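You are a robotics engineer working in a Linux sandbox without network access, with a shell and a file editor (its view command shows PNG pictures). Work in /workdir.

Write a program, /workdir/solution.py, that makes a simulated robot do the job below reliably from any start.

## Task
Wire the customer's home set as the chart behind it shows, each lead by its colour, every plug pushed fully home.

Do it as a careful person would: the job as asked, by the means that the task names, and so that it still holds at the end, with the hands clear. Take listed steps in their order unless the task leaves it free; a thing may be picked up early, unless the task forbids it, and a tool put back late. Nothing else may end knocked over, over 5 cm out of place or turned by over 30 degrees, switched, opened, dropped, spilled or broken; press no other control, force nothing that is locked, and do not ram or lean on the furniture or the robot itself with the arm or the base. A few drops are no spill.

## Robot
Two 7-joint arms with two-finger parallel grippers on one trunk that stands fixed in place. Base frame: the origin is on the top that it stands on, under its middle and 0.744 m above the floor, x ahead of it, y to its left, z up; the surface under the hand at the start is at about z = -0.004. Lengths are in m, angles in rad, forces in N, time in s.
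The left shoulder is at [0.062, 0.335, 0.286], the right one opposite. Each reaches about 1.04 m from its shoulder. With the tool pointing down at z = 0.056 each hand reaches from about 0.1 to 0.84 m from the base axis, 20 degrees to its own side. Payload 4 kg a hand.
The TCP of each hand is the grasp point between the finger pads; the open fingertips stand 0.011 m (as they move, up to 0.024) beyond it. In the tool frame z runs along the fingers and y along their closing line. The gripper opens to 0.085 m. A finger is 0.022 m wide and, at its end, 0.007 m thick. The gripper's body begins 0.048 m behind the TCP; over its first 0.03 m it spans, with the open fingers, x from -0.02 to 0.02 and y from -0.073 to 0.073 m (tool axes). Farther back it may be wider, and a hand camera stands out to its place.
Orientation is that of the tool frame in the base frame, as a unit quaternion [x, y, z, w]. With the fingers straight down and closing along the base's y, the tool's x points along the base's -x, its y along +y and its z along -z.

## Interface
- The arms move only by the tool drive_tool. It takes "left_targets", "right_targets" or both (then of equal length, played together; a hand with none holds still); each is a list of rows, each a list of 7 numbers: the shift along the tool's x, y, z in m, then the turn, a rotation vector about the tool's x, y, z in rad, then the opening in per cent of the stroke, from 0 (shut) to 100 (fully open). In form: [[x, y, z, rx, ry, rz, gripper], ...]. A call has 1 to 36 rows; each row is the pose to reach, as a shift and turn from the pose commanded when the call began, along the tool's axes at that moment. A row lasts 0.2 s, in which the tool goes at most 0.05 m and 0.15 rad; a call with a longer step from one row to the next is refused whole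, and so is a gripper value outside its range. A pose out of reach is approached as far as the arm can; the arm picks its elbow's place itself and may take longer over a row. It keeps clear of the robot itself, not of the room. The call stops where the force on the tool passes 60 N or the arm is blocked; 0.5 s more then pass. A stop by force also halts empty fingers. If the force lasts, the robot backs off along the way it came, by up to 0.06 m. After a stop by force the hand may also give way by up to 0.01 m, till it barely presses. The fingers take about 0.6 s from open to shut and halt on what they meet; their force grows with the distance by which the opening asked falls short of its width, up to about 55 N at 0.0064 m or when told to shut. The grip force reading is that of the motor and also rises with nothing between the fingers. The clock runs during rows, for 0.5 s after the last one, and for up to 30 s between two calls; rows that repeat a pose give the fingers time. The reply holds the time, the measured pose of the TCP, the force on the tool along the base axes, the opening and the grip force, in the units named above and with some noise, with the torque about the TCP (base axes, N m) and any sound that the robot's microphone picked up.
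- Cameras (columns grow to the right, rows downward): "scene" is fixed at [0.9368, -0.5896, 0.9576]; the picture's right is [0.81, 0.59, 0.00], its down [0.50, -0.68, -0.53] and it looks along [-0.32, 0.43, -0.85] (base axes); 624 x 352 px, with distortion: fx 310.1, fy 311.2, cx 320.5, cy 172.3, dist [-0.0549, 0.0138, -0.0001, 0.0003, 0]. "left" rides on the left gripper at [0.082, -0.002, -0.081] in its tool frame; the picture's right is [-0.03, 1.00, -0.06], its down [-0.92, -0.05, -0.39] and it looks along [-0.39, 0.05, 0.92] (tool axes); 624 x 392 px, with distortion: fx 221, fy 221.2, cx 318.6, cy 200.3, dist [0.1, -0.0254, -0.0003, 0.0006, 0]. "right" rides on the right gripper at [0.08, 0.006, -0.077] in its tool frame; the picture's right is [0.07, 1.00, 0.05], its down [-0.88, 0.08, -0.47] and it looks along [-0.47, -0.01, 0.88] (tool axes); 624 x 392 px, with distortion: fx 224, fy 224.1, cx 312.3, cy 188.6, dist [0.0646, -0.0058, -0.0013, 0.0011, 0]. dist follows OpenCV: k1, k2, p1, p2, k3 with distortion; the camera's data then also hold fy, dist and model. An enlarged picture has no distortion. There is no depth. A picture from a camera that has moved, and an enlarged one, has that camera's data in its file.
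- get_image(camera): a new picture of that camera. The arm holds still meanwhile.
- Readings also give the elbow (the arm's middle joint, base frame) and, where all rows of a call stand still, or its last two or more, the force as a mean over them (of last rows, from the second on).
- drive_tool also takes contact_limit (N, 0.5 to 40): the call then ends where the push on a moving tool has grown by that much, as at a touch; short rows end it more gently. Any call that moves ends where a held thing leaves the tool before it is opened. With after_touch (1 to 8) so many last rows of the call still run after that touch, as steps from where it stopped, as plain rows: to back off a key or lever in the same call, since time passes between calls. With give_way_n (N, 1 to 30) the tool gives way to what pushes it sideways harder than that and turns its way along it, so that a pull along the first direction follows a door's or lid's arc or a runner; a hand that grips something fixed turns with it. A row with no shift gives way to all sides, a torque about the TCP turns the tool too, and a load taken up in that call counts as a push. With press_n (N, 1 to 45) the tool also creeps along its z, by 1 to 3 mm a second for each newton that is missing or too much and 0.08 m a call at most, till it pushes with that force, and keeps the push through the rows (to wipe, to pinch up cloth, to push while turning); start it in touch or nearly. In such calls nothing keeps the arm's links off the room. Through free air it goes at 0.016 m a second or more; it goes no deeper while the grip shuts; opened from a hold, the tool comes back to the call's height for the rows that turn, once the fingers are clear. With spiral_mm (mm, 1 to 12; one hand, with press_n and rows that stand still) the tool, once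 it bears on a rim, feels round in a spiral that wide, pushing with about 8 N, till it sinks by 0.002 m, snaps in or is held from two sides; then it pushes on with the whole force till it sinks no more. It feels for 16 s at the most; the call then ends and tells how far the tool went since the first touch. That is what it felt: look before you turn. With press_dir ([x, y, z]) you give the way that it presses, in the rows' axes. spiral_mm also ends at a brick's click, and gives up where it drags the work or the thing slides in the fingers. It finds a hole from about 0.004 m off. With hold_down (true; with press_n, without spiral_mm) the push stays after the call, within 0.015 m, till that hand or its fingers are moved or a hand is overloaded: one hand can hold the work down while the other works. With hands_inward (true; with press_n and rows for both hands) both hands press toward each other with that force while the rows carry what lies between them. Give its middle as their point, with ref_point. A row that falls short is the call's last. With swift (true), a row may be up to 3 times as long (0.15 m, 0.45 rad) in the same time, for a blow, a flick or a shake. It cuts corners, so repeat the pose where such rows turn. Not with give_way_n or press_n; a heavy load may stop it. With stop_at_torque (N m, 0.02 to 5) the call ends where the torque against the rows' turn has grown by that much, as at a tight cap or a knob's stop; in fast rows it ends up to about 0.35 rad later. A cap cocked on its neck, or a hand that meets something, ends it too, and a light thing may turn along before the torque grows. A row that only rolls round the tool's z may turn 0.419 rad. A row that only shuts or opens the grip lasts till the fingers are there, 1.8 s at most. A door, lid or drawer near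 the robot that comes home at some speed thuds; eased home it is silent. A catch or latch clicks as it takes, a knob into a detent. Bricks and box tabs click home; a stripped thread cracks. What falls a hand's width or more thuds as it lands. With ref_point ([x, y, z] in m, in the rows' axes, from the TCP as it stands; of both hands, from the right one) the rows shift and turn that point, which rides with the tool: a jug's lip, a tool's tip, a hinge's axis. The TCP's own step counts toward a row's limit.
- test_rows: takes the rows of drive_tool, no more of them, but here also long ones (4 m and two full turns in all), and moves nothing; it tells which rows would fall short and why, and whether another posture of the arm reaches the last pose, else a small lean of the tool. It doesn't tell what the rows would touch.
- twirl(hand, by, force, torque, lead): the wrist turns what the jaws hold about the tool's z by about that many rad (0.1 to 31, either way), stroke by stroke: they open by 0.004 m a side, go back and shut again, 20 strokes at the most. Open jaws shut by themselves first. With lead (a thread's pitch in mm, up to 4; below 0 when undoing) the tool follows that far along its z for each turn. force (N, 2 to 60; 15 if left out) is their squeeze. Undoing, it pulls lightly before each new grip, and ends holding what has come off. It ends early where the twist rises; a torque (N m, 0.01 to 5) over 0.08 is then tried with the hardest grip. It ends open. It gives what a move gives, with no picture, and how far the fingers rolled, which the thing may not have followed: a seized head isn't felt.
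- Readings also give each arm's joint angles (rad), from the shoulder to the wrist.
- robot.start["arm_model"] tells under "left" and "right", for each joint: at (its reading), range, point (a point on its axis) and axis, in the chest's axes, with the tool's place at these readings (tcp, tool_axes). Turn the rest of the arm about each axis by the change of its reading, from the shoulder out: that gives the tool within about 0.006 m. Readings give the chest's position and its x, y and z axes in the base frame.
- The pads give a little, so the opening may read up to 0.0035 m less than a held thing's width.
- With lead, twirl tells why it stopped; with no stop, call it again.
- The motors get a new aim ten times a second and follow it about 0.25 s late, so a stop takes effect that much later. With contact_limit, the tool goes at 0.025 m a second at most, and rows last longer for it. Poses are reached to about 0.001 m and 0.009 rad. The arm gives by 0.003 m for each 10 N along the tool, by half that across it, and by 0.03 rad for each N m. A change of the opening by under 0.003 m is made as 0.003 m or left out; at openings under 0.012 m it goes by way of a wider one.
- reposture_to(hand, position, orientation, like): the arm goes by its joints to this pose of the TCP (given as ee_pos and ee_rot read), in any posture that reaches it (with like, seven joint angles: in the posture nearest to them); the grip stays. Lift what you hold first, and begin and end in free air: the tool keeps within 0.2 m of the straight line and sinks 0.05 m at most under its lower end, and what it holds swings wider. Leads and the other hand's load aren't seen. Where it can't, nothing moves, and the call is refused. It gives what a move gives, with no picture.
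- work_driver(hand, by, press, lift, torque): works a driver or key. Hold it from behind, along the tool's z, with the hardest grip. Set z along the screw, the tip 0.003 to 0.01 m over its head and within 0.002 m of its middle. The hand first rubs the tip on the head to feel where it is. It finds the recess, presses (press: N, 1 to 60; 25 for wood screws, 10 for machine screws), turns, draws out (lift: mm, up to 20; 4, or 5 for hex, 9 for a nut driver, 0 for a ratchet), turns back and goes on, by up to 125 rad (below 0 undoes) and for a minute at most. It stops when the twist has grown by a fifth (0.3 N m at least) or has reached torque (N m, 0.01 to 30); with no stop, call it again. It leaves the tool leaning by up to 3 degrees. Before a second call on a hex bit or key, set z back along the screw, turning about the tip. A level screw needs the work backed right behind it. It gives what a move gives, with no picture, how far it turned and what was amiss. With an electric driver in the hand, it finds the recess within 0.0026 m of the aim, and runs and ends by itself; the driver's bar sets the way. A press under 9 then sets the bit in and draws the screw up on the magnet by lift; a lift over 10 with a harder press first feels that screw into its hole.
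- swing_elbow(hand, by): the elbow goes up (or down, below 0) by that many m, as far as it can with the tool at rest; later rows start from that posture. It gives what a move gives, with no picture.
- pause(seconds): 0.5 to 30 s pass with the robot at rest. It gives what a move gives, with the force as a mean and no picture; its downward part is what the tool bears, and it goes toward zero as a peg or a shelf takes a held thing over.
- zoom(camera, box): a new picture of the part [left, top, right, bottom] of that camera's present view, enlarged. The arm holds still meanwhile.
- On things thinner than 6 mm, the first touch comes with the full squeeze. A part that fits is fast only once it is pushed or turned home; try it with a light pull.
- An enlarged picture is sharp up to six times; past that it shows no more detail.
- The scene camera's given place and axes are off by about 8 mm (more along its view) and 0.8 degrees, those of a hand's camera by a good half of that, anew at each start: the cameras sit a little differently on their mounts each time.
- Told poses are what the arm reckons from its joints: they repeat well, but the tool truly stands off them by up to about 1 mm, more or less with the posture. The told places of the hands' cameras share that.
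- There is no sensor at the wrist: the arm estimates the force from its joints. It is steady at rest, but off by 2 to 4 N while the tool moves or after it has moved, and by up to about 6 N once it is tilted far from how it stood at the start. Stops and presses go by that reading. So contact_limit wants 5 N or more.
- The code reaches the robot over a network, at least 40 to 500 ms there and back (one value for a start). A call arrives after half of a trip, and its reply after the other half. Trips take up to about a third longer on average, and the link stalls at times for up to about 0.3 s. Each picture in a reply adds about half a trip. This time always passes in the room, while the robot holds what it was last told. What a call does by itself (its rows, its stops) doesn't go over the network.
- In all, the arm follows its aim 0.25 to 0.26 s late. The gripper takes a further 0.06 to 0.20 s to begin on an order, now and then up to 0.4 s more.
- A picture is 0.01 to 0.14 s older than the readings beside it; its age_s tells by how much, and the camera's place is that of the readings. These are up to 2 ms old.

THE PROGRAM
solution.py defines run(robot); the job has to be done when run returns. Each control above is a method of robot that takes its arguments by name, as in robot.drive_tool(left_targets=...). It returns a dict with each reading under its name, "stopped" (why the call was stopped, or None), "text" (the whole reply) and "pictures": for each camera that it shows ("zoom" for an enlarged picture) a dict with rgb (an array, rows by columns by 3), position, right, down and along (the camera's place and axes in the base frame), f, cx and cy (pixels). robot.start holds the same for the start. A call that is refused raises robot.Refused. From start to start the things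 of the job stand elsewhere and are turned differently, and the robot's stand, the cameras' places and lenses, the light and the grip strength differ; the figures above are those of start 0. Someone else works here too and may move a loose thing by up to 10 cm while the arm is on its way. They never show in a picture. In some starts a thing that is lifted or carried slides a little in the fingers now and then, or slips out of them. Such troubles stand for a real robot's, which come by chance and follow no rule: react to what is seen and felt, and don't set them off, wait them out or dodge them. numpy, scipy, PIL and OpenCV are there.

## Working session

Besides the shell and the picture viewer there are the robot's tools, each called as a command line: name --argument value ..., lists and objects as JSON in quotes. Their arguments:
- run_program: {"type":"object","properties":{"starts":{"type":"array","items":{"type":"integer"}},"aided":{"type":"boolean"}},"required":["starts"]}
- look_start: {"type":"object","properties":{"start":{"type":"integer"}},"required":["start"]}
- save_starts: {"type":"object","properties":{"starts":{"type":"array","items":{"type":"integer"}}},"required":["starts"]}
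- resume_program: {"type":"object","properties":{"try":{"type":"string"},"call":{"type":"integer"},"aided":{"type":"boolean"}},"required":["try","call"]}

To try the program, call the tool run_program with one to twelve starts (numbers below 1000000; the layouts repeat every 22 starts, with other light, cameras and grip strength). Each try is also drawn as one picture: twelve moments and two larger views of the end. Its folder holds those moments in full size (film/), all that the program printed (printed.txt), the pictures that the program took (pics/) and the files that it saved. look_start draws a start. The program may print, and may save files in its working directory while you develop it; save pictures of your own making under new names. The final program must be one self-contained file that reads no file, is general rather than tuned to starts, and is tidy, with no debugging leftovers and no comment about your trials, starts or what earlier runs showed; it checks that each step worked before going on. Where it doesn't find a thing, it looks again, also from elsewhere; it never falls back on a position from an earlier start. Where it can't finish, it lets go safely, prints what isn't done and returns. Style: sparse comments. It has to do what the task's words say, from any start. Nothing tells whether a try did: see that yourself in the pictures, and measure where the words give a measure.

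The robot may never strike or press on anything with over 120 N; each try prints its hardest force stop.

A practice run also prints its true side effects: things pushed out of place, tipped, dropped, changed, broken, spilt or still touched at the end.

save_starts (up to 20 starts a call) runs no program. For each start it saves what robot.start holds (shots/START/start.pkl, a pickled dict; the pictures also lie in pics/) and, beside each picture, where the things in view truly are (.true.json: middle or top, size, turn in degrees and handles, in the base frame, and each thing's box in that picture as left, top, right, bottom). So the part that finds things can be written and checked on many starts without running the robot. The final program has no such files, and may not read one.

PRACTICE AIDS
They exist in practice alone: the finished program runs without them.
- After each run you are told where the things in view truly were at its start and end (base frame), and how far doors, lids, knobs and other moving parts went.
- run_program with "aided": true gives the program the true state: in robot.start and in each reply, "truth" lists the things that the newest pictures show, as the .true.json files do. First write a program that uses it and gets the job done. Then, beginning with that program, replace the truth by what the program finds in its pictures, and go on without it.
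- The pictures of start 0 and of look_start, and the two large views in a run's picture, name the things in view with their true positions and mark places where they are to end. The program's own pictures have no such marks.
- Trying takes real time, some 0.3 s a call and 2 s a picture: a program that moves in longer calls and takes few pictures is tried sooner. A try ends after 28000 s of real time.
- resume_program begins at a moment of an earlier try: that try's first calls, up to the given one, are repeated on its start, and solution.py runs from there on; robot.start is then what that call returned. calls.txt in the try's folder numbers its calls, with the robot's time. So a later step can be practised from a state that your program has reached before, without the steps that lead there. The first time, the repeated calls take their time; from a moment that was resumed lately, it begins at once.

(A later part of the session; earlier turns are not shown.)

```bash
cd /workdir && cat src/a_base.py src/b_view.py
```

```text
"""Wires the home set: reads the chart, finds the sockets, and plugs in each lead by its colour."""
import functools
import itertools
from dataclasses import dataclass, replace

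import cv2
import numpy as np
from scipy import ndimage
from scipy.optimize import least_squares, linear_sum_assignment
from scipy.spatial.transform import Rotation

UP = np.array([0.0, 0.0, 1.0])
COLOURS = ("black", "green", "blue", "red", "yellow", "white")


class Trouble(Exception):
    """A step did not work."""


# Geometry. A pose is [x, y, z, lean about x, lean about y, heading]; at zero the fingers point
# down and the hand's camera is on the far side.

def unit(v):
    return v / np.maximum(np.linalg.norm(v, axis=-1, keepdims=True), 1e-12)


def turn(vector):
    return Rotation.from_rotvec(vector).as_matrix()


def level(heading):
    return np.array([np.cos(heading), np.sin(heading), 0.0])


def wrap(angle):
    return (angle + np.pi) % (2 * np.pi) - np.pi


def axes_of(pose):
    return turn(pose[..., 3:] * (1 - UP)) @ turn(pose[..., 3:] * UP) @ np.diag([1.0, -1.0, -1.0])


def pose_of(point, axes):
    lean = unit(np.cross(axes[:, 2], UP)) * np.arccos(np.clip(-axes[2, 2], -1, 1))
    ahead = turn(lean).T @ axes[:, 0]
    return np.r_[point, lean[:2], np.arctan2(ahead[1], ahead[0])]


def hand_pose(point, heading, tilt=0.0, towards=None):
    towards = heading if towards is None else towards
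    return np.r_[point, tilt * np.sin(towards), -tilt * np.cos(towards), wrap(heading)]


def shifted(pose, shift):
    return pose + np.r_[shift, 0, 0, 0]


def steps(poses, pace=1.0):
    path = []
    for a, b in zip(poses, poses[1:]):
        size = max(np.linalg.norm((b - a)[:3]) / 0.035, np.linalg.norm((b - a)[3:]) / 0.12)
        path.extend(np.linspace(a, b, int(size / pace) + 2)[1:])
    return path


def grid(origin, row_axis, rows, column_axis, columns):
    return origin + rows[:, None, None] * row_axis + columns[None, :, None] * column_axis


def peak(values):
    """Index of the greatest value, refined by a parabola."""
    i = int(np.clip(np.argmax(values), 1, len(values) - 2))
    a, b, c = values[i - 1:i + 2]
    return i + np.clip((a - c) / min(2 * (a - 2 * b + c), -1e-9), -1, 1)


def finger_reach(opening):
    """How far the fingertips stand beyond the TCP; they swing on a parallel linkage."""
    return np.sqrt(0.0575 ** 2 - (opening / 2 - 0.0057) ** 2) - 0.0332


def finger_parts(opening):
    """The corners of each finger's pad, the pad's backing and the linkage, in the tool's axes."""
    sections = [(11, [(0, 0), (7, 0), (7, -37.5), (0, -37.5)]),
                (7.5, [(7, -6), (14, -12), (20, -42), (7, -42)]),
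                (14, [(1, -40), (8, -37), (31, -44), (48, -75), (1, -75)]),
                (20, [(0, -43), (5, -38), (14, -40), (16, -50), (0, -50)])]
    parts = [np.array([(x, y, z) for x in (-half, half) for y, z in outline]) / 1000
             + [0, opening / 2, finger_reach(opening)] for half, outline in sections]
    parts[3] = np.vstack([parts[3], [(x, y, -0.07) for x in (-0.02, 0.02) for y in (0.005, 0.03)]])
    return parts + [part * [1, -1, 1] for part in parts]


HAND_PARTS = finger_parts(0.03) + [list(itertools.product((-0.04, 0.11), (-0.06, 0.06), (-0.07, -0.2)))]
HAND_POINTS = np.vstack([np.linspace(a, b, 13) for part in HAND_PARTS
                         for a, b in itertools.combinations(part, 2) if a[0] == b[0]])


# Cameras

class View:
    """An undistorted picture with its camera."""

    def __init__(self, picture, mount, hand=None, opening=None):
        self.hand, self.opening = hand, opening
        self.rgb = np.ascontiguousarray(picture["rgb"], np.uint8)
        self.f = picture["f"]
        self.centre = np.array([picture["cx"], picture["cy"]]) - 0.5
        self.told_eye = np.array(picture["position"])
        self.told_axes = np.column_stack([picture[k] for k in ("right", "down", "along")])
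        self.remount(mount)

    def remount(self, mount):
        self.eye = self.told_eye + self.told_axes @ mount[:3]
        self.axes = self.told_axes @ turn(mount[3:])
        self.cut_out = self.colours = None

    def project(self, points):
        local = (points - self.eye) @ self.axes
        return self.centre + self.f * local[..., :2] / np.maximum(local[..., 2:], 1e-3)

    def sights(self, pixels):
        flat = (np.asarray(pixels) - self.centre) / self.f
        return np.concatenate([flat, np.ones_like(flat[..., :1])], -1)

    def sample(self, points, image=None):
        """The picture at a 2-D array of points; NaN where they are out of view."""
        image = np.asarray(self.rgb if image is None else image, np.float32)
        pixels = np.float32(np.clip(self.project(points), -9, 9999))
        return cv2.remap(image, pixels, None, cv2.INTER_LINEAR, borderValue=(np.nan,) * 4)

    def hand_mask(self):
        """The pixels that the gripper's own fingers hide."""
        mask = np.zeros(self.rgb.shape[:2], np.uint8)
        for part in finger_parts(self.opening):
            corners = self.project(self.hand[:3] + part @ axes_of(self.hand).T)
            cv2.fillConvexPoly(mask, cv2.convexHull(np.int32(np.round(corners))), 1)
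        return cv2.dilate(mask, np.ones((3, 3)), iterations=1 + int(self.f / 400)) > 0

    def unhidden(self):
        if self.cut_out is None:
            self.cut_out = np.float32(np.where(self.hand_mask()[..., None], np.nan, self.rgb))
        return self.cut_out


def match_features(views):
    sift, found, pairs = cv2.SIFT_create(contrastThreshold=0.015), {}, []
    for i, view in enumerate(views):
        keys, codes = sift.detectAndCompute(cv2.cvtColor(view.rgb, cv2.COLOR_RGB2GRAY), None)
        small = np.array([key.size < 10 for key in keys])
        if small.sum() > 10:
            found[i] = view.sights(cv2.KeyPoint_convert(keys)[small] - 0.25), codes[small]
    for i, j in itertools.combinations(found, 2):
        if np.linalg.norm(views[i].eye - views[j].eye) < 0.03:
            continue
        for best, second in cv2.BFMatcher().knnMatch(found[i][1], found[j][1], k=2):
            a, b = found[i][0][best.queryIdx], found[j][0][best.trainIdx]
            if best.distance < 0.75 * second.distance and np.linalg.norm(a - b) > 0.02:
                pairs.append([i, j, *a, *b])
    return np.array(pairs).reshape(-1, 8)


def locate_pads(views):
    """Where the point between the open finger pads lies in the camera's axes."""
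    view, tool = views[0], axes_of(views[0].hand)
    # In mm from the tip of a pad's inner face; the first three run round its light flank.
    edges = np.array([[[11, 7, -4], [11, 7, -36]], [[11, 6.5, -37.5], [11, 2, -37.5]],
                      [[11, 1.2, -36], [11, 1.2, -4]], [[-11, 0, -25], [-11, 0, -4]],
                      [[-7, 0, 0], [7, 0, 0]], [[10, 1.5, -1], [10, 6.5, -1]]]) / 1000
    edges += [0, view.opening / 2, finger_reach(view.opening)]
    edges = view.hand[:3] + np.vstack([edges, edges[:, ::-1] * [1, -1, 1]]) @ tool.T
    normals = unit(view.project(edges[:, 1]) - view.project(edges[:, 0]))[:, ::-1] * [-1, 1]
    points = np.linspace(edges[:, 0], edges[:, 1], 12)
    grey = np.mean([np.log(v.rgb.mean(2) + 10) for v in views if v.f == view.f], 0)
    slope = np.dstack([ndimage.gaussian_filter(grey, 0.8, order) for order in ((0, 1), (1, 0))])
    shift = np.zeros(3)
    for step, across, along in ((0.0005, 7, 24), (0.0001, 4, 6)):
        trials = np.mgrid[-across:across + 1, -across:across + 1, -along:along + 1]
        trials = shift + step * trials.reshape(3, -1).T @ tool.T
        seen = view.sample(trials[:, None] + points.reshape(-1, 3), slope)
        rise = (np.nan_to_num(seen).reshape(-1, *points.shape[:2], 2).mean(1) * normals).sum(2)
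        strength = np.where(np.arange(12) % 6 < 3, np.maximum(rise, 0), np.abs(rise))
        shift = trials[np.argmax(np.sqrt(strength + 0.01).sum(1))]
    return (view.hand[:3] + shift - view.eye) @ view.axes


def calibrate(views):
    """Finds how a camera truly sits on its hand. Returns that and the points it saw."""
    pairs = match_features(views)
    told_eyes = np.array([view.told_eye for view in views])
    told_axes = np.array([view.told_axes for view in views])
    f = np.array([view.f for view in views])

    def cross_rays(mount, pairs):
        i, j = pairs[:, :2].astype(int).T
        eyes, axes = told_eyes + told_axes @ mount[:3], told_axes @ turn(mount[3:])
        a = np.einsum("nij,nj->ni", axes[i], pairs[:, 2:5])
        b = np.einsum("nij,nj->ni", axes[j], pairs[:, 5:8])
        base, normal = eyes[j] - eyes[i], np.cross(a, b)
        slope = np.c_[np.einsum("nji,nj->ni", axes[i], np.cross(b, base))[:, :2] / f[i, None],
                      np.einsum("nji,nj->ni", axes[j], np.cross(a, base))[:, :2] / f[j, None]]
        miss = (normal * base).sum(1) / np.linalg.norm(slope, axis=1)
        spread = (normal ** 2).sum(1) + 1e-12
        depth = (np.cross(base, b) * normal).sum(1) / spread
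        return miss, depth, spread, eyes[i] + a * depth[:, None]

    def misfit(mount):
        views[0].remount(mount)
        tcp = (views[0].hand[:3] - views[0].eye) @ views[0].axes
        return np.r_[cross_rays(mount, pairs[good])[0] / 0.3, mount / 0.01,
                     np.repeat([(tcp - seen) / 0.0002 for seen in pads], 30)]

    mount, pads = np.zeros(6), []
    for gate in (8, 4, 2, 1.2, 1):
        miss, depth, spread, points = cross_rays(mount, pairs)
        good = (np.abs(miss) < gate) & (depth > 0.14) & (depth < 3)
        if good.sum() < 40:
            raise Trouble("a hand camera shows too little to be calibrated")
        mount = least_squares(misfit, mount, loss="soft_l1", x_scale=0.01).x
        for view in views:
            view.remount(mount)
        if 1 < gate <= 2:
            pads = [locate_pads(views)]
    return mount, points[good & (spread > 0.015)]
```

```bash
cd /workdir && cat src/c_arm.py
```

```text
# Arms

UPPER_ARM, FOREARM, HAND = 0.4207, 0.3144, 0.3095
JOINT_LOW = np.array([-2.95, -2.1, -2.95, 0.25, -2.95, 0.18, -2.98])
JOINT_HIGH = np.array([2.95, 2.1, 2.95, 2.45, 2.95, 2.0, 2.98])
JOINT_STIFFNESS = np.array([1200] * 4 + [280] * 3)
# Upper arm, forearm and wrist as bent tubes: share of the length, outward bend, radius.
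LINK_SHAPES = [((0.5, 0.58, 0.68, 0.8, 1), (0, 0.012, 0.025, 0.028, 0.026), (0.046, 0.046, 0.046, 0.044, 0.046)),
               ((0, 0.4, 0.7, 1), (-0.026, -0.022, 0, 0), (0.045, 0.042, 0.038, 0.045)),
               ((0, 1), (0, 0), (0.06, 0.06))]
ARM_MARGIN = 0.003


class Arm:
    """One arm, with a model of its links to keep them off the partition it reaches over."""

    def __init__(self, robot, name, readings):
        self.robot, self.name, self.readings = robot, name, readings
        self.side = 1 if name == "left" else -1
        self.shoulder = np.array([0.06, 0.33 * self.side, 0.2855])
        self.signs = np.array([-self.side, 1, self.side, 1, self.side, 1, self.side])
        self.mount = np.zeros(6)
        self.opening = 0.085
        self.wall = None
        self.sockets = {}

    def read(self, what):
        return np.array(self.readings[f"{self.name}_{what}"], float)

    @property
    def pose(self):
        return pose_of(self.read("ee_pos"), Rotation.from_quat(self.read("ee_rot")).as_matrix())

    @property
    def joints(self):
        return self.read("joint angles") * self.signs

    def serves(self, point, extra=0.0):
        return point[1] * self.side > -0.12 - extra

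    def links(self, joints):
        offsets = {1: [0, 0.0117 * self.side, 0], 2: [0, -0.0127 * self.side, UPPER_ARM],
                   4: [0, 0, FOREARM], 6: [0, 0, HAND]}
        frame = np.tile(np.eye(3), (len(joints), 1, 1))
        points, hinges = [np.tile(self.shoulder, (len(joints), 1))], []
        for k, axis in enumerate((2, 1, 2, 1, 2, 1, 2)):
            hinges.append(frame[:, :, axis])
            frame = frame @ turn(joints[:, k, None] * np.eye(3)[axis])
            points.append(points[-1] + frame @ np.array(offsets.get(k, [0.0, 0.0, 0.0])))
        return np.stack(points, 1), np.stack(hinges, 1), frame * [-1, -1, 1]

    def room(self, joints):
        """Gap between the links and the partition; negative for angles out of range."""
        points, hinges, _ = self.links(joints)
        outward = hinges[:, 3] * self.side
        ends = [(points[:, 2], points[:, 3] + 0.0127 * outward),
                (points[:, 3], points[:, 5]), (points[:, 5], points[:, 7])]
        gaps = []
        for (a, b), (share, bend, radius) in zip(ends, LINK_SHAPES):
            bend, radius = (np.interp(np.linspace(0, 1, 32), share, v)[:, None] for v in (bend, radius))
            balls = np.linspace(a, b, 32) + bend[..., None] * outward
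            gaps.append((self.wall.distance(balls) - radius).min(0) if self.wall else np.ones(len(joints)))
        in_range = ((joints > JOINT_LOW) & (joints < JOINT_HIGH)).all(1)
        return np.where(in_range, np.min(gaps, 0), -1.0)

    def follow(self, joints, poses):
        """Where the joints go on a short way to these poses, and the room that is left there."""
        goal = axes_of(poses)
        for _ in range(3):
            points, hinges, frame = self.links(joints)
            twist = Rotation.from_matrix(goal @ frame.swapaxes(1, 2)).as_rotvec()
            error = np.c_[poses[..., :3] - points[:, 7], twist]
            motion = np.concatenate([np.cross(hinges, points[:, 7:] - points[:, :7]), hinges], 2)
            gram = motion.swapaxes(1, 2) @ motion + 1e-5 * np.eye(6)
            joints = joints + (motion @ np.linalg.solve(gram, error[..., None]))[..., 0]
        return joints, np.where(np.abs(error).max(1) < 0.002, self.room(joints), -1.0)

    def postures(self, poses):
        """For each pose a fan of elbow-up postures, and their room."""
        swivel = np.tile(np.linspace(-1.05, 1.05, 15), len(poses))[:, None]
        poses = np.repeat(poses, 15, 0)
        goal = axes_of(poses)
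        wrist = poses[:, :3] - HAND * goal[:, :, 2] - self.shoulder
        span, line = np.linalg.norm(wrist, axis=1, keepdims=True), unit(wrist)
        along = np.minimum((UPPER_ARM ** 2 - FOREARM ** 2 + span ** 2) / (2 * span), 0.42)
        above = unit(UP - line * line[:, 2:])
        out = np.cos(swivel) * above + np.sin(swivel) * np.cross(line, above)
        elbow = along * line + np.sqrt(UPPER_ARM ** 2 - along ** 2) * out
        frame, joints = np.tile(np.eye(3), (len(poses), 1, 1)), []
        for link in (elbow, wrist - elbow, goal[:, :, 2]):
            x, y, z = np.einsum("nji,nj->in", frame, link)
            joints += [np.arctan2(y, x), np.arctan2(np.hypot(x, y), z)]
            frame = frame @ Rotation.from_euler("ZY", np.transpose(joints[-2:])).as_matrix()
        x, y, _ = np.einsum("nji,nj->in", frame, -goal[:, :, 0])
        joints, room = self.follow(np.transpose(joints + [np.arctan2(y, x)]), poses)
        return joints.reshape(-1, 15, 7), room.reshape(-1, 15)

    def slack(self, poses):
        """Room to spare at each pose in the best posture; positive where it can be reached."""
        return self.postures(np.array(poses))[1].max(1) - ARM_MARGIN - 0.001

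    def give(self, force):
        """How far the hand yields to a force on it."""
        points, hinges, frame = (v[0] for v in self.links(self.joints[None]))
        motion = np.c_[np.cross(hinges, points[7] - points[:7]), hinges]
        bend = (motion[:, :3] @ force / JOINT_STIFFNESS) @ motion
        return shifted(bend, 0.0003 * frame[:, 2] * (frame[:, 2] @ force))

    def rows(self, path):
        here, axes = self.pose[:3], axes_of(self.pose)
        path = np.array(path)
        twist = Rotation.from_matrix(axes.T @ axes_of(path)).as_rotvec()
        opening = np.full(len(path), np.clip(self.opening / 0.085 * 100, 0, 100))
        return {f"{self.name}_targets": np.c_[(path[:, :3] - here) @ axes, twist, opening].tolist()}

    def drive(self, path, **options):
        """Plays a path; returns why it was stopped, if it was."""
        for first in range(0, len(path), 24):
            self.readings.update(self.robot.drive_tool(**self.rows(path[first:first + 24]), **options))
            if self.readings["stopped"]:
                break
        return self.readings["stopped"]

    def move(self, *poses, pace=1.0, **options):
        return self.drive(steps([self.pose, *poses, poses[-1]], pace), **options)

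    def grip(self, opening):
        self.opening = opening
        self.drive([self.pose] * 3)
        return float(self.read("grip_width"))

    def travel(self, *poses, then=(), pace=1.0, **options):
        """Goes through the poses, swinging the elbow first if they or those to follow need it."""
        path = steps([self.pose, *poses], pace)
        ahead = steps([poses[-1], *then])
        while path:
            now = self.joints
            fan = np.vstack([now, self.postures(self.pose[None])[0][0]])
            swing = np.min([self.room(joints) for joints in np.linspace(now, fan, 6)], 0)
            margin = min(ARM_MARGIN, max(swing[0], 0.0) - 0.0005)
            joints, rooms = fan, []
            for pose in path + ahead:
                joints, room = self.follow(joints, pose)
                rooms.append(room)
            clear = np.cumprod(np.array(rooms) > margin, 0).sum(0)
            clear[1:] *= swing[1:] > margin
            worth = clear + np.clip(np.min(rooms, 0), 0, 0.012) - 0.001 * np.abs(fan - now).max(1)
            worth[0] += 0.004
            best = int(np.argmax(worth))
            if clear[best] == 0:
                raise Trouble(f"the {self.name} arm cannot get there over the partition")
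            if best:
                self.swing_elbow(now, fan[best])
            leg, path = path[:clear[best]], path[clear[best]:]
            if self.drive(leg + leg[-1:], **options):
                raise Trouble(f"the {self.name} arm was stopped: {self.readings['stopped']}")

    def swing_elbow(self, now, goal):
        """Changes posture in steps small enough for the hand to stay where it is."""
        pose = self.pose
        stray = np.linalg.norm(self.links((now + goal)[None] / 2)[0][0, 7] - pose[:3])
        for joints in np.linspace(now, goal, 2 + int(np.sqrt(stray / 0.006)))[1:]:
            self.reposture(pose, self.follow(joints[None], pose)[0][0])

    def reposture(self, pose, joints):
        self.readings.update(self.robot.reposture_to(
            hand=self.name, position=pose[:3].tolist(), like=(joints * self.signs).tolist(),
            orientation=Rotation.from_matrix(axes_of(pose)).as_quat().tolist()))

    def look(self, at=None, across=None):
        """A picture of the whole view, or of about `across` metres around a point."""
        first = self.robot.start["pictures"][self.name]
        height, width = first["rgb"].shape[:2]
        middle, size = np.zeros(2), width
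        if at is not None:
            at = axes_of(self.pose).T @ (at - self.pose[:3])
            at = Rotation.from_quat(self.robot.start[f"{self.name}_ee_rot"]).apply(at)
            at += self.robot.start[f"{self.name}_ee_pos"]
            lens = View(first, self.mount)
            flat = (lens.project(at) - lens.centre) / lens.f
            middle = lens.centre + lens.f * flat * (1 + first.get("dist", [0])[0] * flat @ flat)
            size = np.clip(across * lens.f / abs((at - lens.eye) @ lens.axes[:, 2]), 104, width)
        size = np.array([size, size * (height - 4) / width]).astype(int)
        corner = np.clip(middle - size / 2, 0, [width, height] - size).astype(int)
        reply = self.robot.zoom(camera=self.name, box=[*corner.tolist(), *(corner + size).tolist()])
        return View(reply["pictures"]["zoom"], self.mount, self.pose, self.read("grip_width"))


def move_both(arms, poses):
    for arm, pose in zip(arms, poses):
        pose[5] = arm.pose[5] + wrap(pose[5] - arm.pose[5])
    count = max(len(steps([arm.pose, pose])) for arm, pose in zip(arms, poses))
    rows = {}
    for arm, pose in zip(arms, poses):
        rows.update(arm.rows([*np.linspace(arm.pose, pose, count + 1)[1:], pose]))
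    arms[0].readings.update(arms[0].robot.drive_tool(**rows))
    if arms[0].readings["stopped"]:
        raise Trouble(f"the arms were stopped: {arms[0].readings['stopped']}")
```

```bash
cd /workdir && cat src/d_wall.py src/e_socket.py src/f_plug.py
```

```text
# The partition and its chart

WALL_CAP = 0.005


class Wall:
    """The partition, found from the points on its chart and the edges of its top."""

    def __init__(self, cloud, views):
        self.heading = 0.0
        for step, count in ((0.02, 20), (0.003, 8)):
            trials = self.heading + step * np.arange(-count, count + 1)
            sharpness = [sum((self.edges(view, heading)[1] ** 2).sum() for view in views)
                         for heading in trials]
            self.heading = trials[0] + step * peak(sharpness)
        self.normal, self.along = level(self.heading), level(self.heading + np.pi / 2)
        depth = cloud @ self.normal
        raised = (cloud[:, 2] > 0.1) & (cloud[:, 2] < 0.4) & (depth > 0.15) & (depth < 0.6)
        near = (np.abs(depth - np.arange(0.15, 0.6, 0.002)[:, None]) < 0.005) & raised
        chart = cloud[near[near.sum(1).argmax()]]
        if len(chart) < 12:
            raise Trouble("the partition with the chart was not found")
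        depths = np.median(chart @ self.normal) + np.arange(-0.04, 0.006, 0.0005)
        heights = np.arange(0.36, 0.45, 0.0005)[:, None]
        front, back = 0, 0
        for view in views:
            angles, edges = self.edges(view, self.heading)
            seen = np.arctan2(view.eye @ self.normal - depths, view.eye[2] - heights)
            front = front + np.interp(seen, angles, edges.mean(1))
            back = back + np.interp(seen, angles, np.abs(edges).max(1))
        row, column = np.unravel_index(np.argmax(front[:, 64:]), front[:, 64:].shape)
        row = min(row + round(WALL_CAP / 0.0005), len(heights) - 1)
        self.origin, self.top = depths[64 + column] * self.normal, heights[row, 0]
        self.thickness = depths[64 + column] - depths[np.argmax(back[row, :column + 36])]

    @staticmethod
    def edges(view, heading):
        """Strength of the level edges that run square to a heading, by their angle from plumb."""
        angles = np.arange(-0.2, 1.4, 0.003)
        rays = view.eye - np.sin(angles)[:, None] * level(heading) - np.cos(angles)[:, None] * UP
        fan = rays[:, None] + np.linspace(-1.2, 1.2, 120)[:, None] * level(heading + np.pi / 2)
        slope = ndimage.gaussian_filter1d(np.log(view.sample(fan) + 10), 1.2, 0, order=1)
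        return angles, np.nan_to_num(np.clip(slope, -0.05, 0.05)).sum(1)

    def point(self, out, along, z):
        return self.origin + out * self.normal + along * self.along + z * UP

    def out(self, points):
        return (points - self.origin) @ self.normal

    def distance(self, points):
        aside = np.maximum(np.abs(self.out(points) + self.thickness / 2) - self.thickness / 2, 0)
        return np.hypot(aside, np.maximum(points[..., 2] - self.top, 0))


INKS = {"black": (-1, -1, -1), "green": (-2, 0, -2), "blue": (-2, -1, 0.4),
        "red": (0.4, -2, -2), "yellow": (0.3, 0, -2), "white": (1, 1, 1)}


def read_chart(views, wall, sockets):
    """The colour of the wire that the chart, a scale drawing of the row, runs to each socket."""
    places = np.array([socket.centre @ wall.along for socket in sockets])
    middle, pixel = (places[0] + places[-1]) / 2, 0.001
    plane = grid(wall.point(0, middle, wall.top), UP, np.arange(-0.26, -0.1, 0.004),
                 wall.along, np.arange(-0.6, 0.6, pixel))
    total, count = 0, 0
    for view in views:
        if wall.out(view.eye) > 0.1:
            shown = np.log(view.sample(plane, view.unhidden()) + 10)
            ink = shown - ndimage.median_filter(np.nan_to_num(shown, nan=6), (1, 45, 1))
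            weight = np.isfinite(ink) * (1 - (unit(view.eye - plane) @ wall.along)[..., None] ** 2) ** 8
            total, count = total + weight * np.nan_to_num(ink), count + weight
    ink = ndimage.uniform_filter(total / (count + 1e-6), (6, 5, 1))
    trials = np.mgrid[0.55:1.05:0.004, -0.1:0.1:0.002].reshape(2, -1, 1)
    columns = ((0.6 + trials[1] + trials[0] * (places - middle)) / pixel).astype(int)
    match = ink @ unit(np.array([INKS[colour] for colour in COLOURS], float)).T
    match = np.maximum(match, 0) ** 4 / (np.linalg.norm(ink, axis=2, keepdims=True) + 0.03) ** 4
    fits = np.array([[KINDS[colour].socket == socket.shape for colour in COLOURS] for socket in sockets])
    worth = np.array([(row[columns] * fits).max(2).sum(1) for row in match])
    row, trial = np.unravel_index(worth.argmax(), worth.shape)
    table = np.repeat(np.where(fits, match[row, columns[trial]], -10), 2, axis=1)
    chosen = linear_sum_assignment(table, maximize=True)
    if table[chosen].mean() < 0.2:
        raise Trouble("the chart could not be read")
    return [COLOURS[k // 2] for k in chosen[1]]


# Sockets

SOCKET_HEIGHT, DEVICE_HEIGHT = 0.033, 0.058
AERIAL_SETBACK, AERIAL_HEIGHT = 0.06, 0.2
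SOCKET_SIZES = {"square": (0.013, 0.0093), "round": (0.0057, 0.0057), "flat": (0.015, 0.005)}


@dataclass(eq=False)
class Socket:
    shape: str
    centre: np.ndarray
    colour: str = ""
    filled: bool = False


def socket_blobs(view, middle, heading):
    """Dark blobs of a socket's shape on the upright plane through a point: (shape, place)."""
    pixel = 0.00025
    plane = grid(middle, UP, np.arange(-0.03, 0.03, pixel),
                 level(heading + np.pi / 2), np.arange(-0.1, 0.1, pixel))
    grey = np.nan_to_num(view.sample(plane, view.unhidden()).mean(2))
    hits = []
    for threshold in range(12, 240, 4):
        count, labels, stats, centres = cv2.connectedComponentsWithStats(np.uint8(grey < threshold))
        for i in np.flatnonzero((stats[:, 4] > 300) & (stats[:, 4] < 3000)):
            size = np.sqrt(12 * np.var(np.nonzero(labels == i), axis=1))[::-1]
            for shape, wanted in SOCKET_SIZES.items():
                if np.abs(size * pixel - wanted).max() < 0.0012 and stats[i, 4] > 0.95 * size.prod():
                    hits.append((shape, centres[i]))
    blobs = []
    while hits:
        same = [np.linalg.norm(centre - hits[0][1]) < 12 for _, centre in hits]
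        column, row = pixel * np.median([centre for _, centre in itertools.compress(hits, same)], 0)
        if sum(same) >= 2:
            blobs.append((hits[0][0], plane[0, 0] + row * UP + column * level(heading + np.pi / 2)))
        hits = list(itertools.compress(hits, np.logical_not(same)))
    return blobs


def locate_sockets(sightings, wall, table):
    """Crosses the rays to the blobs; keeps what stands at a socket's height, in the row's order."""
    rays = []
    for view, shape, place in sightings:
        ray = unit(place - view.eye)
        place = view.eye + ray * (table + SOCKET_HEIGHT - view.eye[2]) / ray[2]
        rays.append((view, shape, place, np.eye(3) - np.outer(ray, ray)))
    sockets = []
    while rays:
        same = [r[1] == rays[0][1] and np.linalg.norm(r[2] - rays[0][2]) < 0.008 for r in rays]
        views, shapes, _, across = zip(*itertools.compress(rays, same))
        rays = list(itertools.compress(rays, np.logical_not(same)))
        if np.linalg.eigvalsh(sum(across))[0] > 0.01:
            centre = np.linalg.solve(sum(across), sum(m @ v.eye for m, v in zip(across, views)))
            if abs(centre[2] - table - SOCKET_HEIGHT) < 0.008:
                sockets.append(Socket(shapes[0], centre))
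    return sorted(sockets, key=lambda socket: socket.centre @ wall.along)


class Bench:
    """The table in front of the row of devices."""

    def __init__(self, wall, table, sockets):
        centres = np.array([socket.centre for socket in sockets])
        self.sockets, self.table = sockets, table
        self.heading, self.normal, self.along = wall.heading, wall.normal, wall.along
        self.origin = wall.point(np.median(wall.out(centres)), centres[0] @ wall.along, 0)
        self.length = (centres[-1] - centres[0]) @ wall.along

    def point(self, out, along, height=0.0):
        return self.origin + out * self.normal + along * self.along + (self.table + height) * UP

    def local(self, points):
        """Distance from the devices' fronts, from the first socket along the row, and height."""
        offset = points - self.origin
        return offset @ self.normal, offset @ self.along, points[..., 2] - self.table

    def holds(self, points):
        out, along, _ = self.local(points)
        return (out > 0) & (out < 0.29) & (along > -0.2) & (along < self.length + 0.22)

    def clears(self, poses):
        """Whether the hand stays off the devices in these poses."""
        poses = np.array(poses)
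        out, along, height = self.local(poses[:, None, :3] + HAND_POINTS @ axes_of(poses).swapaxes(1, 2))
        inside = (out < 0.002) & (height < DEVICE_HEIGHT) | (out < -AERIAL_SETBACK) & (height < AERIAL_HEIGHT)
        return ~(inside | (along < -0.2)).any(1)

    def seated(self, socket):
        return Plug(socket.colour, np.r_[socket.centre, self.heading, 0, 0, 1])

    def plugged(self):
        return [self.seated(socket) for socket in self.sockets if socket.filled]


# Plugs. A plug's origin is the middle of its body's front; its x runs back towards the cable.

@dataclass(frozen=True)
class Kind:
    socket: str
    body: tuple
    nose: tuple
    boot: float = 0.009

    @functools.cache
    def parts(self):
        """Point clouds whose hulls are the body, the boot and the nose."""
        ring = np.array([(0, np.cos(a), np.sin(a)) for a in (np.arange(16) + 0.5) * np.pi / 8])

        def section(x, width, height, rounding):
            if self.socket == "round":
                width, rounding = height, height / 2
            return [x, 0, 0] + ring * rounding + np.sign(ring) * ([0, width / 2, height / 2] - np.r_[rounding])

        (length, width, height), (reach, *nose) = self.body, self.nose
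        cut = 0.0003 if self.socket == "round" else 0.0008
        body = [section(x, width - less, height - less, 0.0012)
                for x, less in ((0, 2 * cut), (cut, 0), (length - cut, 0), (length, 2 * cut))]
        boot = [section(length + x, d, d, d / 2) for x, d in ((0, 0.0088), (self.boot, 0.0057))]
        tip = [section(x, nose[0], nose[1] - less, 0.0002)
               for x, less in ((0, 0), (0.002 - reach, 0), (-reach, 0.003))]
        return np.vstack(body), np.vstack(boot), np.vstack(tip)


NETWORK = Kind("square", (0.027, 0.0146, 0.0128), (0.0115, 0.0115, 0.008))
KINDS = {"black": Kind("round", (0.027, 0.0115, 0.0115), (0.009, 0.005, 0.005)),
         "white": Kind("flat", (0.027, 0.0202, 0.0116), (0.009, 0.0135, 0.005)),
         "green": NETWORK, "blue": NETWORK, "red": NETWORK, "yellow": NETWORK}


@dataclass(eq=False)
class Plug:
    colour: str
    state: np.ndarray  # x, y, z, heading, pitch, roll, scale
    score: float = 0.0

    @property
    def kind(self):
        return KINDS[self.colour]

    @property
    def heading(self):
        return wrap(self.state[3])

    @property
    def axes(self):
        return Rotation.from_euler("ZYX", self.state[3:6]).as_matrix()

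    @property
    def middle(self):
        return self.place([self.kind.body[0] / 2, 0, 0])

    def place(self, points):
        return self.state[:3] + self.state[6] * np.asarray(points) @ self.axes.T

    def mask(self, view, grow=0.0):
        mask = np.zeros(view.rgb.shape[:2], np.uint8)
        for part in self.kind.parts():
            outline = cv2.convexHull(np.int32(np.round(view.project(self.place(part)))))
            cv2.fillConvexPoly(mask, outline, 1)
        pixels = int(grow * view.f / np.linalg.norm(self.middle - view.eye))
        return cv2.dilate(mask, cv2.getStructuringElement(cv2.MORPH_ELLIPSE, (2 * pixels + 1,) * 2)) > 0


def over(values, limit, softness):
    return np.clip((values - limit) / softness + 0.5, 0, 1)


def tint(difference):
    """Lightness, hue in degrees and strength of a difference of log colours."""
    red, green, blue = np.moveaxis(difference, -1, 0)
    a, b = (red - green) / np.sqrt(2), (red + green - 2 * blue) / np.sqrt(6)
    return (red + green + blue) / 3, np.degrees(np.arctan2(b, a)), np.hypot(a, b)


def colour_maps(view, bench):
    """For each lead's colour, how much each pixel shows it, judged against the table nearby."""
    if view.colours is None:
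        height, width = view.rgb.shape[:2]
        rays = view.sights(np.dstack(np.meshgrid(np.arange(width), np.arange(height)))) @ view.axes.T
        depth = (view.eye[2] - bench.table) / np.maximum(-rays[..., 2:], 1e-3)
        hidden = view.hand_mask()
        bare = bench.holds(view.eye + rays * depth) & ~hidden
        bare = bare if bare.sum() > 500 else ~hidden
        table = np.where(bare[..., None], view.rgb, np.median(view.rgb[bare], 0)).astype(np.uint8)
        shrink = min(31 * np.median(depth) / (0.08 * view.f), 1.0)
        table = cv2.resize(table, None, fx=shrink, fy=shrink, interpolation=cv2.INTER_NEAREST)
        table = cv2.medianBlur(cv2.copyMakeBorder(table, *[15] * 4, cv2.BORDER_REFLECT), 31)
        table = cv2.resize(np.float32(table[15:-15, 15:-15]), (width, height))
        smooth = cv2.GaussianBlur(np.float32(view.rgb), (0, 0), 0.7)
        light, hue, strength = tint(np.log((smooth + 10) / (table + 10)))
        vivid, warm = strength + 0.25 * np.minimum(light, 0), strength * np.cos(np.radians(hue - 35))

        def band(low, high, least):
            return over(hue, low, 6) * over(high, hue, 6) * over(vivid, least, least / 2)

        maps = {"red": band(-10, 59, 0.34), "green": band(89, 175, 0.13), "blue": band(-150, -80, 0.14),
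                "yellow": band(55, 89, 0.1 + 0.3 * np.abs(np.clip(light, -0.3, 0.6)))}
        plain = np.clip(1 - sum(maps.values()), 0, 1)
        maps["black"] = plain * over(2 * warm - light, 0.75, 0.3) * over(-light, 0.25, 0.2)
        maps["white"] = plain * over(warm + 0.4 * light, 0.085, 0.06) * over(light, -0.2, 0.2)
        view.colours = {colour: np.float32(np.where(hidden, np.nan, maps[colour])) for colour in COLOURS}
    return view.colours


def plug_template(kind, heading, pixel):
    offsets = pixel * np.mgrid[-24:25, -24:25]
    x = offsets[0] * np.cos(heading) + offsets[1] * np.sin(heading)
    y = np.abs(offsets[1] * np.cos(heading) - offsets[0] * np.sin(heading))
    end, side = kind.body[0] / 2, kind.body[1] / 2
    zones = [(0.8, -end, end, -1, side), (0.2, end, end + 0.016, -1, 0.002),
             (-0.3, end + 0.002, end + 0.014, 0.005, side + 0.004),
             (-0.3, -end - 0.02, -end - 0.001, -1, 0.004), (-0.25, -end, end, side + 0.002, side + 0.007)]
    template = 0
    for weight, x0, x1, y0, y1 in zones:
        zone = over(x, x0, pixel) * over(x1, x, pixel) * over(y, y0, pixel) * over(y1, y, pixel)
        template = template + weight * zone / zone.sum()
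    return np.float32(template)


def find_plugs(view, bench, colour):
    """The loose plugs of a colour that a picture shows, best first."""
    kind, pixel = KINDS[colour], 0.0015
    shown = colour_maps(view, bench)[colour].copy()
    for plug in bench.plugged():
        shown[plug.mask(view, 0.003)] = 0
    plan = grid(bench.point(0, bench.local(view.eye)[1], 0.006), bench.normal,
                np.arange(-0.015, 0.31, pixel), bench.along, np.arange(-0.3, 0.3, pixel))
    shown = np.nan_to_num(view.sample(plan, shown)) * (bench.local(plan)[0] > -0.003)
    if shown.sum() < 80:
        return []
    headings = np.radians(np.arange(-180, 180, 10))
    scores = np.array([cv2.filter2D(shown, -1, plug_template(kind, heading, pixel),
                                    borderType=cv2.BORDER_CONSTANT) for heading in headings])
    scores *= bench.holds(plan)
    peaks = np.argwhere((scores == ndimage.maximum_filter(scores, (7, 5, 5), mode="wrap")) & (scores > 0.45))
    guesses = []
    for k, row, column in sorted(peaks, key=lambda at: -scores[tuple(at)])[:8]:
        heading = bench.heading + headings[k]
        front = plan[row, column] - level(heading) * kind.body[0] / 2
        state = np.r_[front[:2], bench.table + kind.body[2] / 2, heading, 0, 0, 1]
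        guesses.append(fit_plug(Plug(colour, state), [view], bench, LYING))
    return distinct(guesses)


def distinct(plugs):
    kept = []
    for plug in sorted(plugs, key=lambda plug: -plug.score):
        if plug.score > LEAST_SCORE and all(np.linalg.norm(plug.middle - other.middle) > 0.0105
                                            for other in kept):
            kept.append(plug)
    return kept


def outline(plug, view):
    """Points on a plug's outline in its own axes, their normals in the picture, and their part."""
    parts = plug.kind.parts()
    pixels = [np.float32(view.project(plug.place(part))) for part in parts]
    rims = [cv2.convexHull(p, returnPoints=False)[:, 0] for p in pixels]
    from_behind = (view.eye - plug.state[:3]) @ plug.axes[:, 0] > -0.01
    spacing = max(0.0009 * view.f / np.linalg.norm(plug.middle - view.eye), 1.0)
    found = []
    for number, covers in enumerate(([1] if from_behind else [1, 2], [0], [0])):
        loop = np.r_[rims[number], rims[number][0]]
        sides = np.diff(pixels[number][loop], axis=0)
        run = np.r_[0, np.cumsum(np.linalg.norm(sides, axis=1))]
        at = np.arange(0, run[-1], spacing)
        points = np.transpose([np.interp(at, run, c) for c in parts[number][loop].T])
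        normals = unit(sides)[np.searchsorted(run, at, "right") - 1, ::-1] * [1, -1]
        seen = np.ones(len(at), bool)
        for other in covers:
            rim = pixels[other][rims[other]]
            outward = unit(np.roll(rim, -1, 0) - rim)[:, ::-1] * [1, -1]
            beyond = view.project(plug.place(points)) @ outward.T - (rim * outward).sum(1)
            seen &= beyond.max(1) > spacing
        found.append((points[seen], normals[seen], np.full(seen.sum(), number)))
    return [np.concatenate(column) for column in zip(*found)]


def edge_evidence(plug, view, bench, offsets):
    """How much the picture looks like the plug's edge at these offsets from its outline."""
    points, normals, part = outline(plug, view)
    pixels = view.project(plug.place(points))
    per_metre = view.f / ((plug.middle - view.eye) @ view.axes[:, 2])
    lines = np.float32(pixels[:, None] + normals[:, None] * offsets[:, None] * per_metre)
    shown, rgb = (cv2.remap(image, lines, None, cv2.INTER_LINEAR, borderValue=(np.nan,) * 4)
                  for image in (colour_maps(view, bench)[plug.colour], view.unhidden()))

    def step(values, blur):
        sigma = max(blur, 0.8 / per_metre) / (offsets[1] - offsets[0])
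        slope = ndimage.gaussian_filter1d(values, sigma, 1, order=1, mode="nearest", truncate=2.5)
        return np.nan_to_num(2.5 * sigma * slope)

    contrast = np.linalg.norm(step(np.sqrt(rgb / 255), 0.00015), axis=2)
    contrast /= contrast + 0.06
    falls = np.clip(-step(shown, 0.0004), -0.3, 1)
    evidence = np.where(part[:, None] < 2, contrast * (0.6 + falls), 0.8 * contrast)
    nudged = [view.project(Plug(plug.colour, plug.state + d).place(points)) for d in 1e-5 * np.eye(7)]
    motion = ((nudged - pixels) * normals).sum(2).T / (1e-5 * per_metre)
    seen = np.isfinite(shown[:, len(offsets) // 2])
    return evidence[seen], motion[seen]


LYING = (0.01, 0.01, 0.0002, 0.3, 0.01, 0.01, 0.02)
ANYHOW = (0.01, 0.01, 0.002, 0.3, 0.08, 0.15, 0.03)
LEAST_SCORE = 0.4


def fit_plug(plug, views, bench, leeway, reach=0.004):
    """Moves a plug's model onto its outline in the pictures, and scores the match."""
    start, plug = plug.state, Plug(plug.colour, plug.state.copy())
    stiffness = np.diag(1 / np.square(leeway))
    for spread in np.geomspace(reach / 2, 0.00025, 6):
        offsets = np.arange(-1, 1.01, 0.04) * (0.001 + 2 * spread)
        evidence, motion = map(np.vstack, zip(*(edge_evidence(plug, v, bench, offsets) for v in views)))
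        if len(evidence) < 10:
            return plug
        change = np.zeros(7)
        for _ in range(6):
            near = np.exp(-0.5 * ((offsets - (motion @ change)[:, None]) / spread) ** 2)
            votes = evidence ** 4 * near / (near.sum(1, keepdims=True) + 1e-9)
            total = votes.sum(1) + 1e-12
            weights = total / (total + 0.02) / (0.0006 + spread) ** 2
            pull = motion.T @ (weights * (votes @ offsets) / total) + stiffness @ (start - plug.state)
            change = np.linalg.solve(motion.T * weights @ motion + stiffness, pull)
        plug.state += change
    length, width, _ = plug.kind.body
    inside = plug.place(grid(0, np.eye(3)[0], np.linspace(0.1, 0.9, 12) * length,
                             np.eye(3)[1], np.linspace(-0.38, 0.38, 6) * width))
    filled = np.array([view.sample(inside, colour_maps(view, bench)[plug.colour]) for view in views])
    plug.score = (evidence * near).max(1).mean() * np.nansum(filled) / max(np.isfinite(filled).sum(), 36)
    return plug
```

```bash
cd /workdir && cat src/g_grasp.py
```

```text
# Grasps

CABLE = 0.004


class Relief:
    """How high the other leads lie around a plug, and where its own cable runs."""

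    PIXEL = 0.0005

    def __init__(self, bench, plug, views, others):
        span = np.arange(-0.09, 0.09, self.PIXEL)
        plan = grid(np.r_[plug.middle[:2], bench.table], np.eye(3)[1], span, np.eye(3)[0], span)
        self.corner, self.table = plan[0, 0, :2], bench.table
        levels, unknown, seen = np.arange(CABLE / 2, 0.036, CABLE), 63, []
        for view in views:
            maps = colour_maps(view, bench)
            code = np.uint8(sum(~(maps[colour] < 0.5) << bit for bit, colour in enumerate(COLOURS)))
            code[plug.mask(view, 0.001)] = unknown
            seen.append([cv2.remap(code, np.float32(view.project(plan + z * UP)), None,
                                   cv2.INTER_NEAREST, borderValue=unknown) for z in levels])
        agreed = np.bitwise_and.reduce(seen) * ((np.array(seen) != unknown).sum(0) > 1)
        support = ndimage.gaussian_filter(np.float32(agreed > 0), (0, 8, 8))
        agreed *= support >= ndimage.maximum_filter1d(support, 7, 0)
        tops = np.float32(levels + CABLE / 2)[:, None, None]
        self.heights = ndimage.grey_opening((tops * (agreed > 0)).max(0), 3)
        self.own = (tops * (agreed >> COLOURS.index(plug.colour) & 1)).max(0)
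        for other in others:
            for part in map(other.place, other.kind.parts()):
                hull = cv2.convexHull(np.int32(np.round((part[:, :2] - self.corner) / self.PIXEL)))
                cover = cv2.fillConvexPoly(np.zeros_like(self.heights), hull, part[:, 2].max() - bench.table)
                self.heights = np.maximum(self.heights, cover)
        self.padded = ndimage.grey_dilation(self.heights, 5)

    def at(self, layer, points):
        cells = np.round((points[..., :2] - self.corner) / self.PIXEL).astype(int).clip(0, len(layer) - 1)
        return layer[cells[..., 1], cells[..., 0]]

    def cable(self, plug):
        """Points along the first stretch of the plug's cable, with its heading there."""
        shown = ndimage.gaussian_filter(np.float32(self.own > 0), 2)
        point, heading, run = plug.place([plug.kind.body[0] + plug.kind.boot, 0, 0]), plug.heading, []
        for _ in range(11):
            trials = heading + np.linspace(-0.5, 0.5, 21)
            ahead = point + np.linspace(0.003, 0.008, 6)[:, None, None] * [level(h) for h in trials]
            support = self.at(shown, ahead).mean(0)
            heading = trials[np.argmax(support - 0.1 * np.abs(trials - heading))]
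            point = point + 0.005 * level(heading)
            if support.max() > 0.6 and self.at(self.own, point):
                run.append((np.r_[point[:2], self.table + self.at(self.own, point) - CABLE / 2], heading))
        return run


@dataclass
class Grasp:
    pose: np.ndarray
    plug: Plug
    width: float
    opening: float
    square: bool  # square on the body's rear, as plugging in needs it
    cost: float = 0.0

    def hand_for(self, goal):
        swing = goal.axes @ self.plug.axes.T
        point = goal.state[:3] + swing @ (self.pose[:3] - self.plug.state[:3])
        return pose_of(point, swing @ axes_of(self.pose))

    def plug_at(self, pose):
        swing = axes_of(pose) @ axes_of(self.pose).T
        point = pose[:3] + swing @ (self.plug.state[:3] - self.pose[:3])
        angles = Rotation.from_matrix(swing @ self.plug.axes).as_euler("ZYX")
        return Plug(self.plug.colour, np.r_[point, angles, self.plug.state[6]])


def grasp_sites(plug, relief):
    """Where the fingers could close: point, heading, width, least depth of grip, square, cost."""
    length, width, _ = plug.kind.body
    least = 0.001 if plug.kind.socket == "round" else -0.002
    for behind, cost in ((-0.006, 0), (-0.003, 0.05), (-0.009, 0.1), (0.001, 0.3),
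                         (-0.015, 0.1), (-0.023, 0.2), (-0.031, 0.5), (0.005, 0.6)):
        for askew in (0, -0.3, 0.3, -0.6, 0.6):
            yield (plug.place([length + behind, 0, 0]), plug.heading + askew, width, least,
                   not askew and -0.01 < behind < 0.002, cost + abs(askew))
    for point, heading in relief.cable(plug):
        yield point, heading, CABLE, 0.0005, False, 0.6 + 5 * np.linalg.norm(point - plug.middle)


def possible_grasps(plug, relief, whim):
    """Grasps from above, each as deep as what lies around allows."""
    pitch, roll = np.reshape(np.meshgrid((-0.2, 0, 0.09, 0.16, 0.21, 0.26, 0.35, 0.45, 0.55, 0.68),
                                         (0, -0.13, 0.13, -0.27, 0.27)), (2, -1))
    solid = plug.place(np.vstack([np.linspace(part, part[::-1] * [1, 0, 0] + part * [0, 1, 1], 8).reshape(-1, 3)
                                  for part in plug.kind.parts()]))
    for point, heading, width, least, square, cost in grasp_sites(plug, relief):
        if abs(wrap(heading)) > 2.1:
            heading, square = heading + np.pi, False
        tools = Rotation.from_euler("ZXY", np.c_[0 * roll + heading, roll, -pitch]).as_matrix() * [1, -1, -1]
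        near = (solid - point) @ turn(heading * UP)
        half = np.abs(near[np.abs(near[:, 0]) < 0.0125, 1]).max(initial=width / 2)
        cost += whim()
        for play, risk in ((0.003, 0), (0.0016, 0.15)):
            ys = np.r_[np.linspace(half + 0.0015, half + play + 0.007, 7), half + play + np.r_[0.01, 0.014, 0.017]]
            zs = np.r_[np.zeros(7), -0.008, -0.012, -0.027]
            tips = np.array([(x, side * y, z) for x in np.linspace(-0.011, 0.011, 13)
                             for y, z in zip(ys, zs) for side in (-1, 1)]) @ tools.swapaxes(1, 2)
            drop = np.minimum(point[2] + tips[..., 2].min(1) - relief.table - 0.0007, 0.0055)
            ends = point - (drop / tools[:, 2, 2])[:, None] * tools[:, :, 2]
            tips += ends[:, None]
            lift, safe_lift = (np.maximum(relief.at(layer, tips) + relief.table - tips[..., 2], 0).max(1)
                               for layer in (relief.heights, relief.padded))
            spare = drop + (0.009 if width == CABLE else 0.005) * np.abs(np.sin(pitch))
            spare -= width / 2 * np.abs(roll) + least
            shallow = np.maximum(np.array([lift, safe_lift]) - spare + min(width / 4, 0.003), 0) / 0.004
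            costs = cost + risk + shallow[0] ** 2 + np.minimum(shallow[1], 1.5) * 0.4 + 30 * lift
            costs += 1.5 * np.abs(roll) + 0.6 * np.abs(pitch - 0.1)
            points = ends - finger_reach(width) * tools[:, :, 2]
            points[:, 2] += np.clip(np.where(safe_lift < 0.005, safe_lift, lift) + 0.0005, 0, np.maximum(spare, 0))
            for i in np.flatnonzero(costs < 8):
                yield Grasp(pose_of(points[i], tools[i]), plug, width, 2 * (half + play),
                            square and not roll[i] and abs(pitch[i]) < 0.4, costs[i])
```

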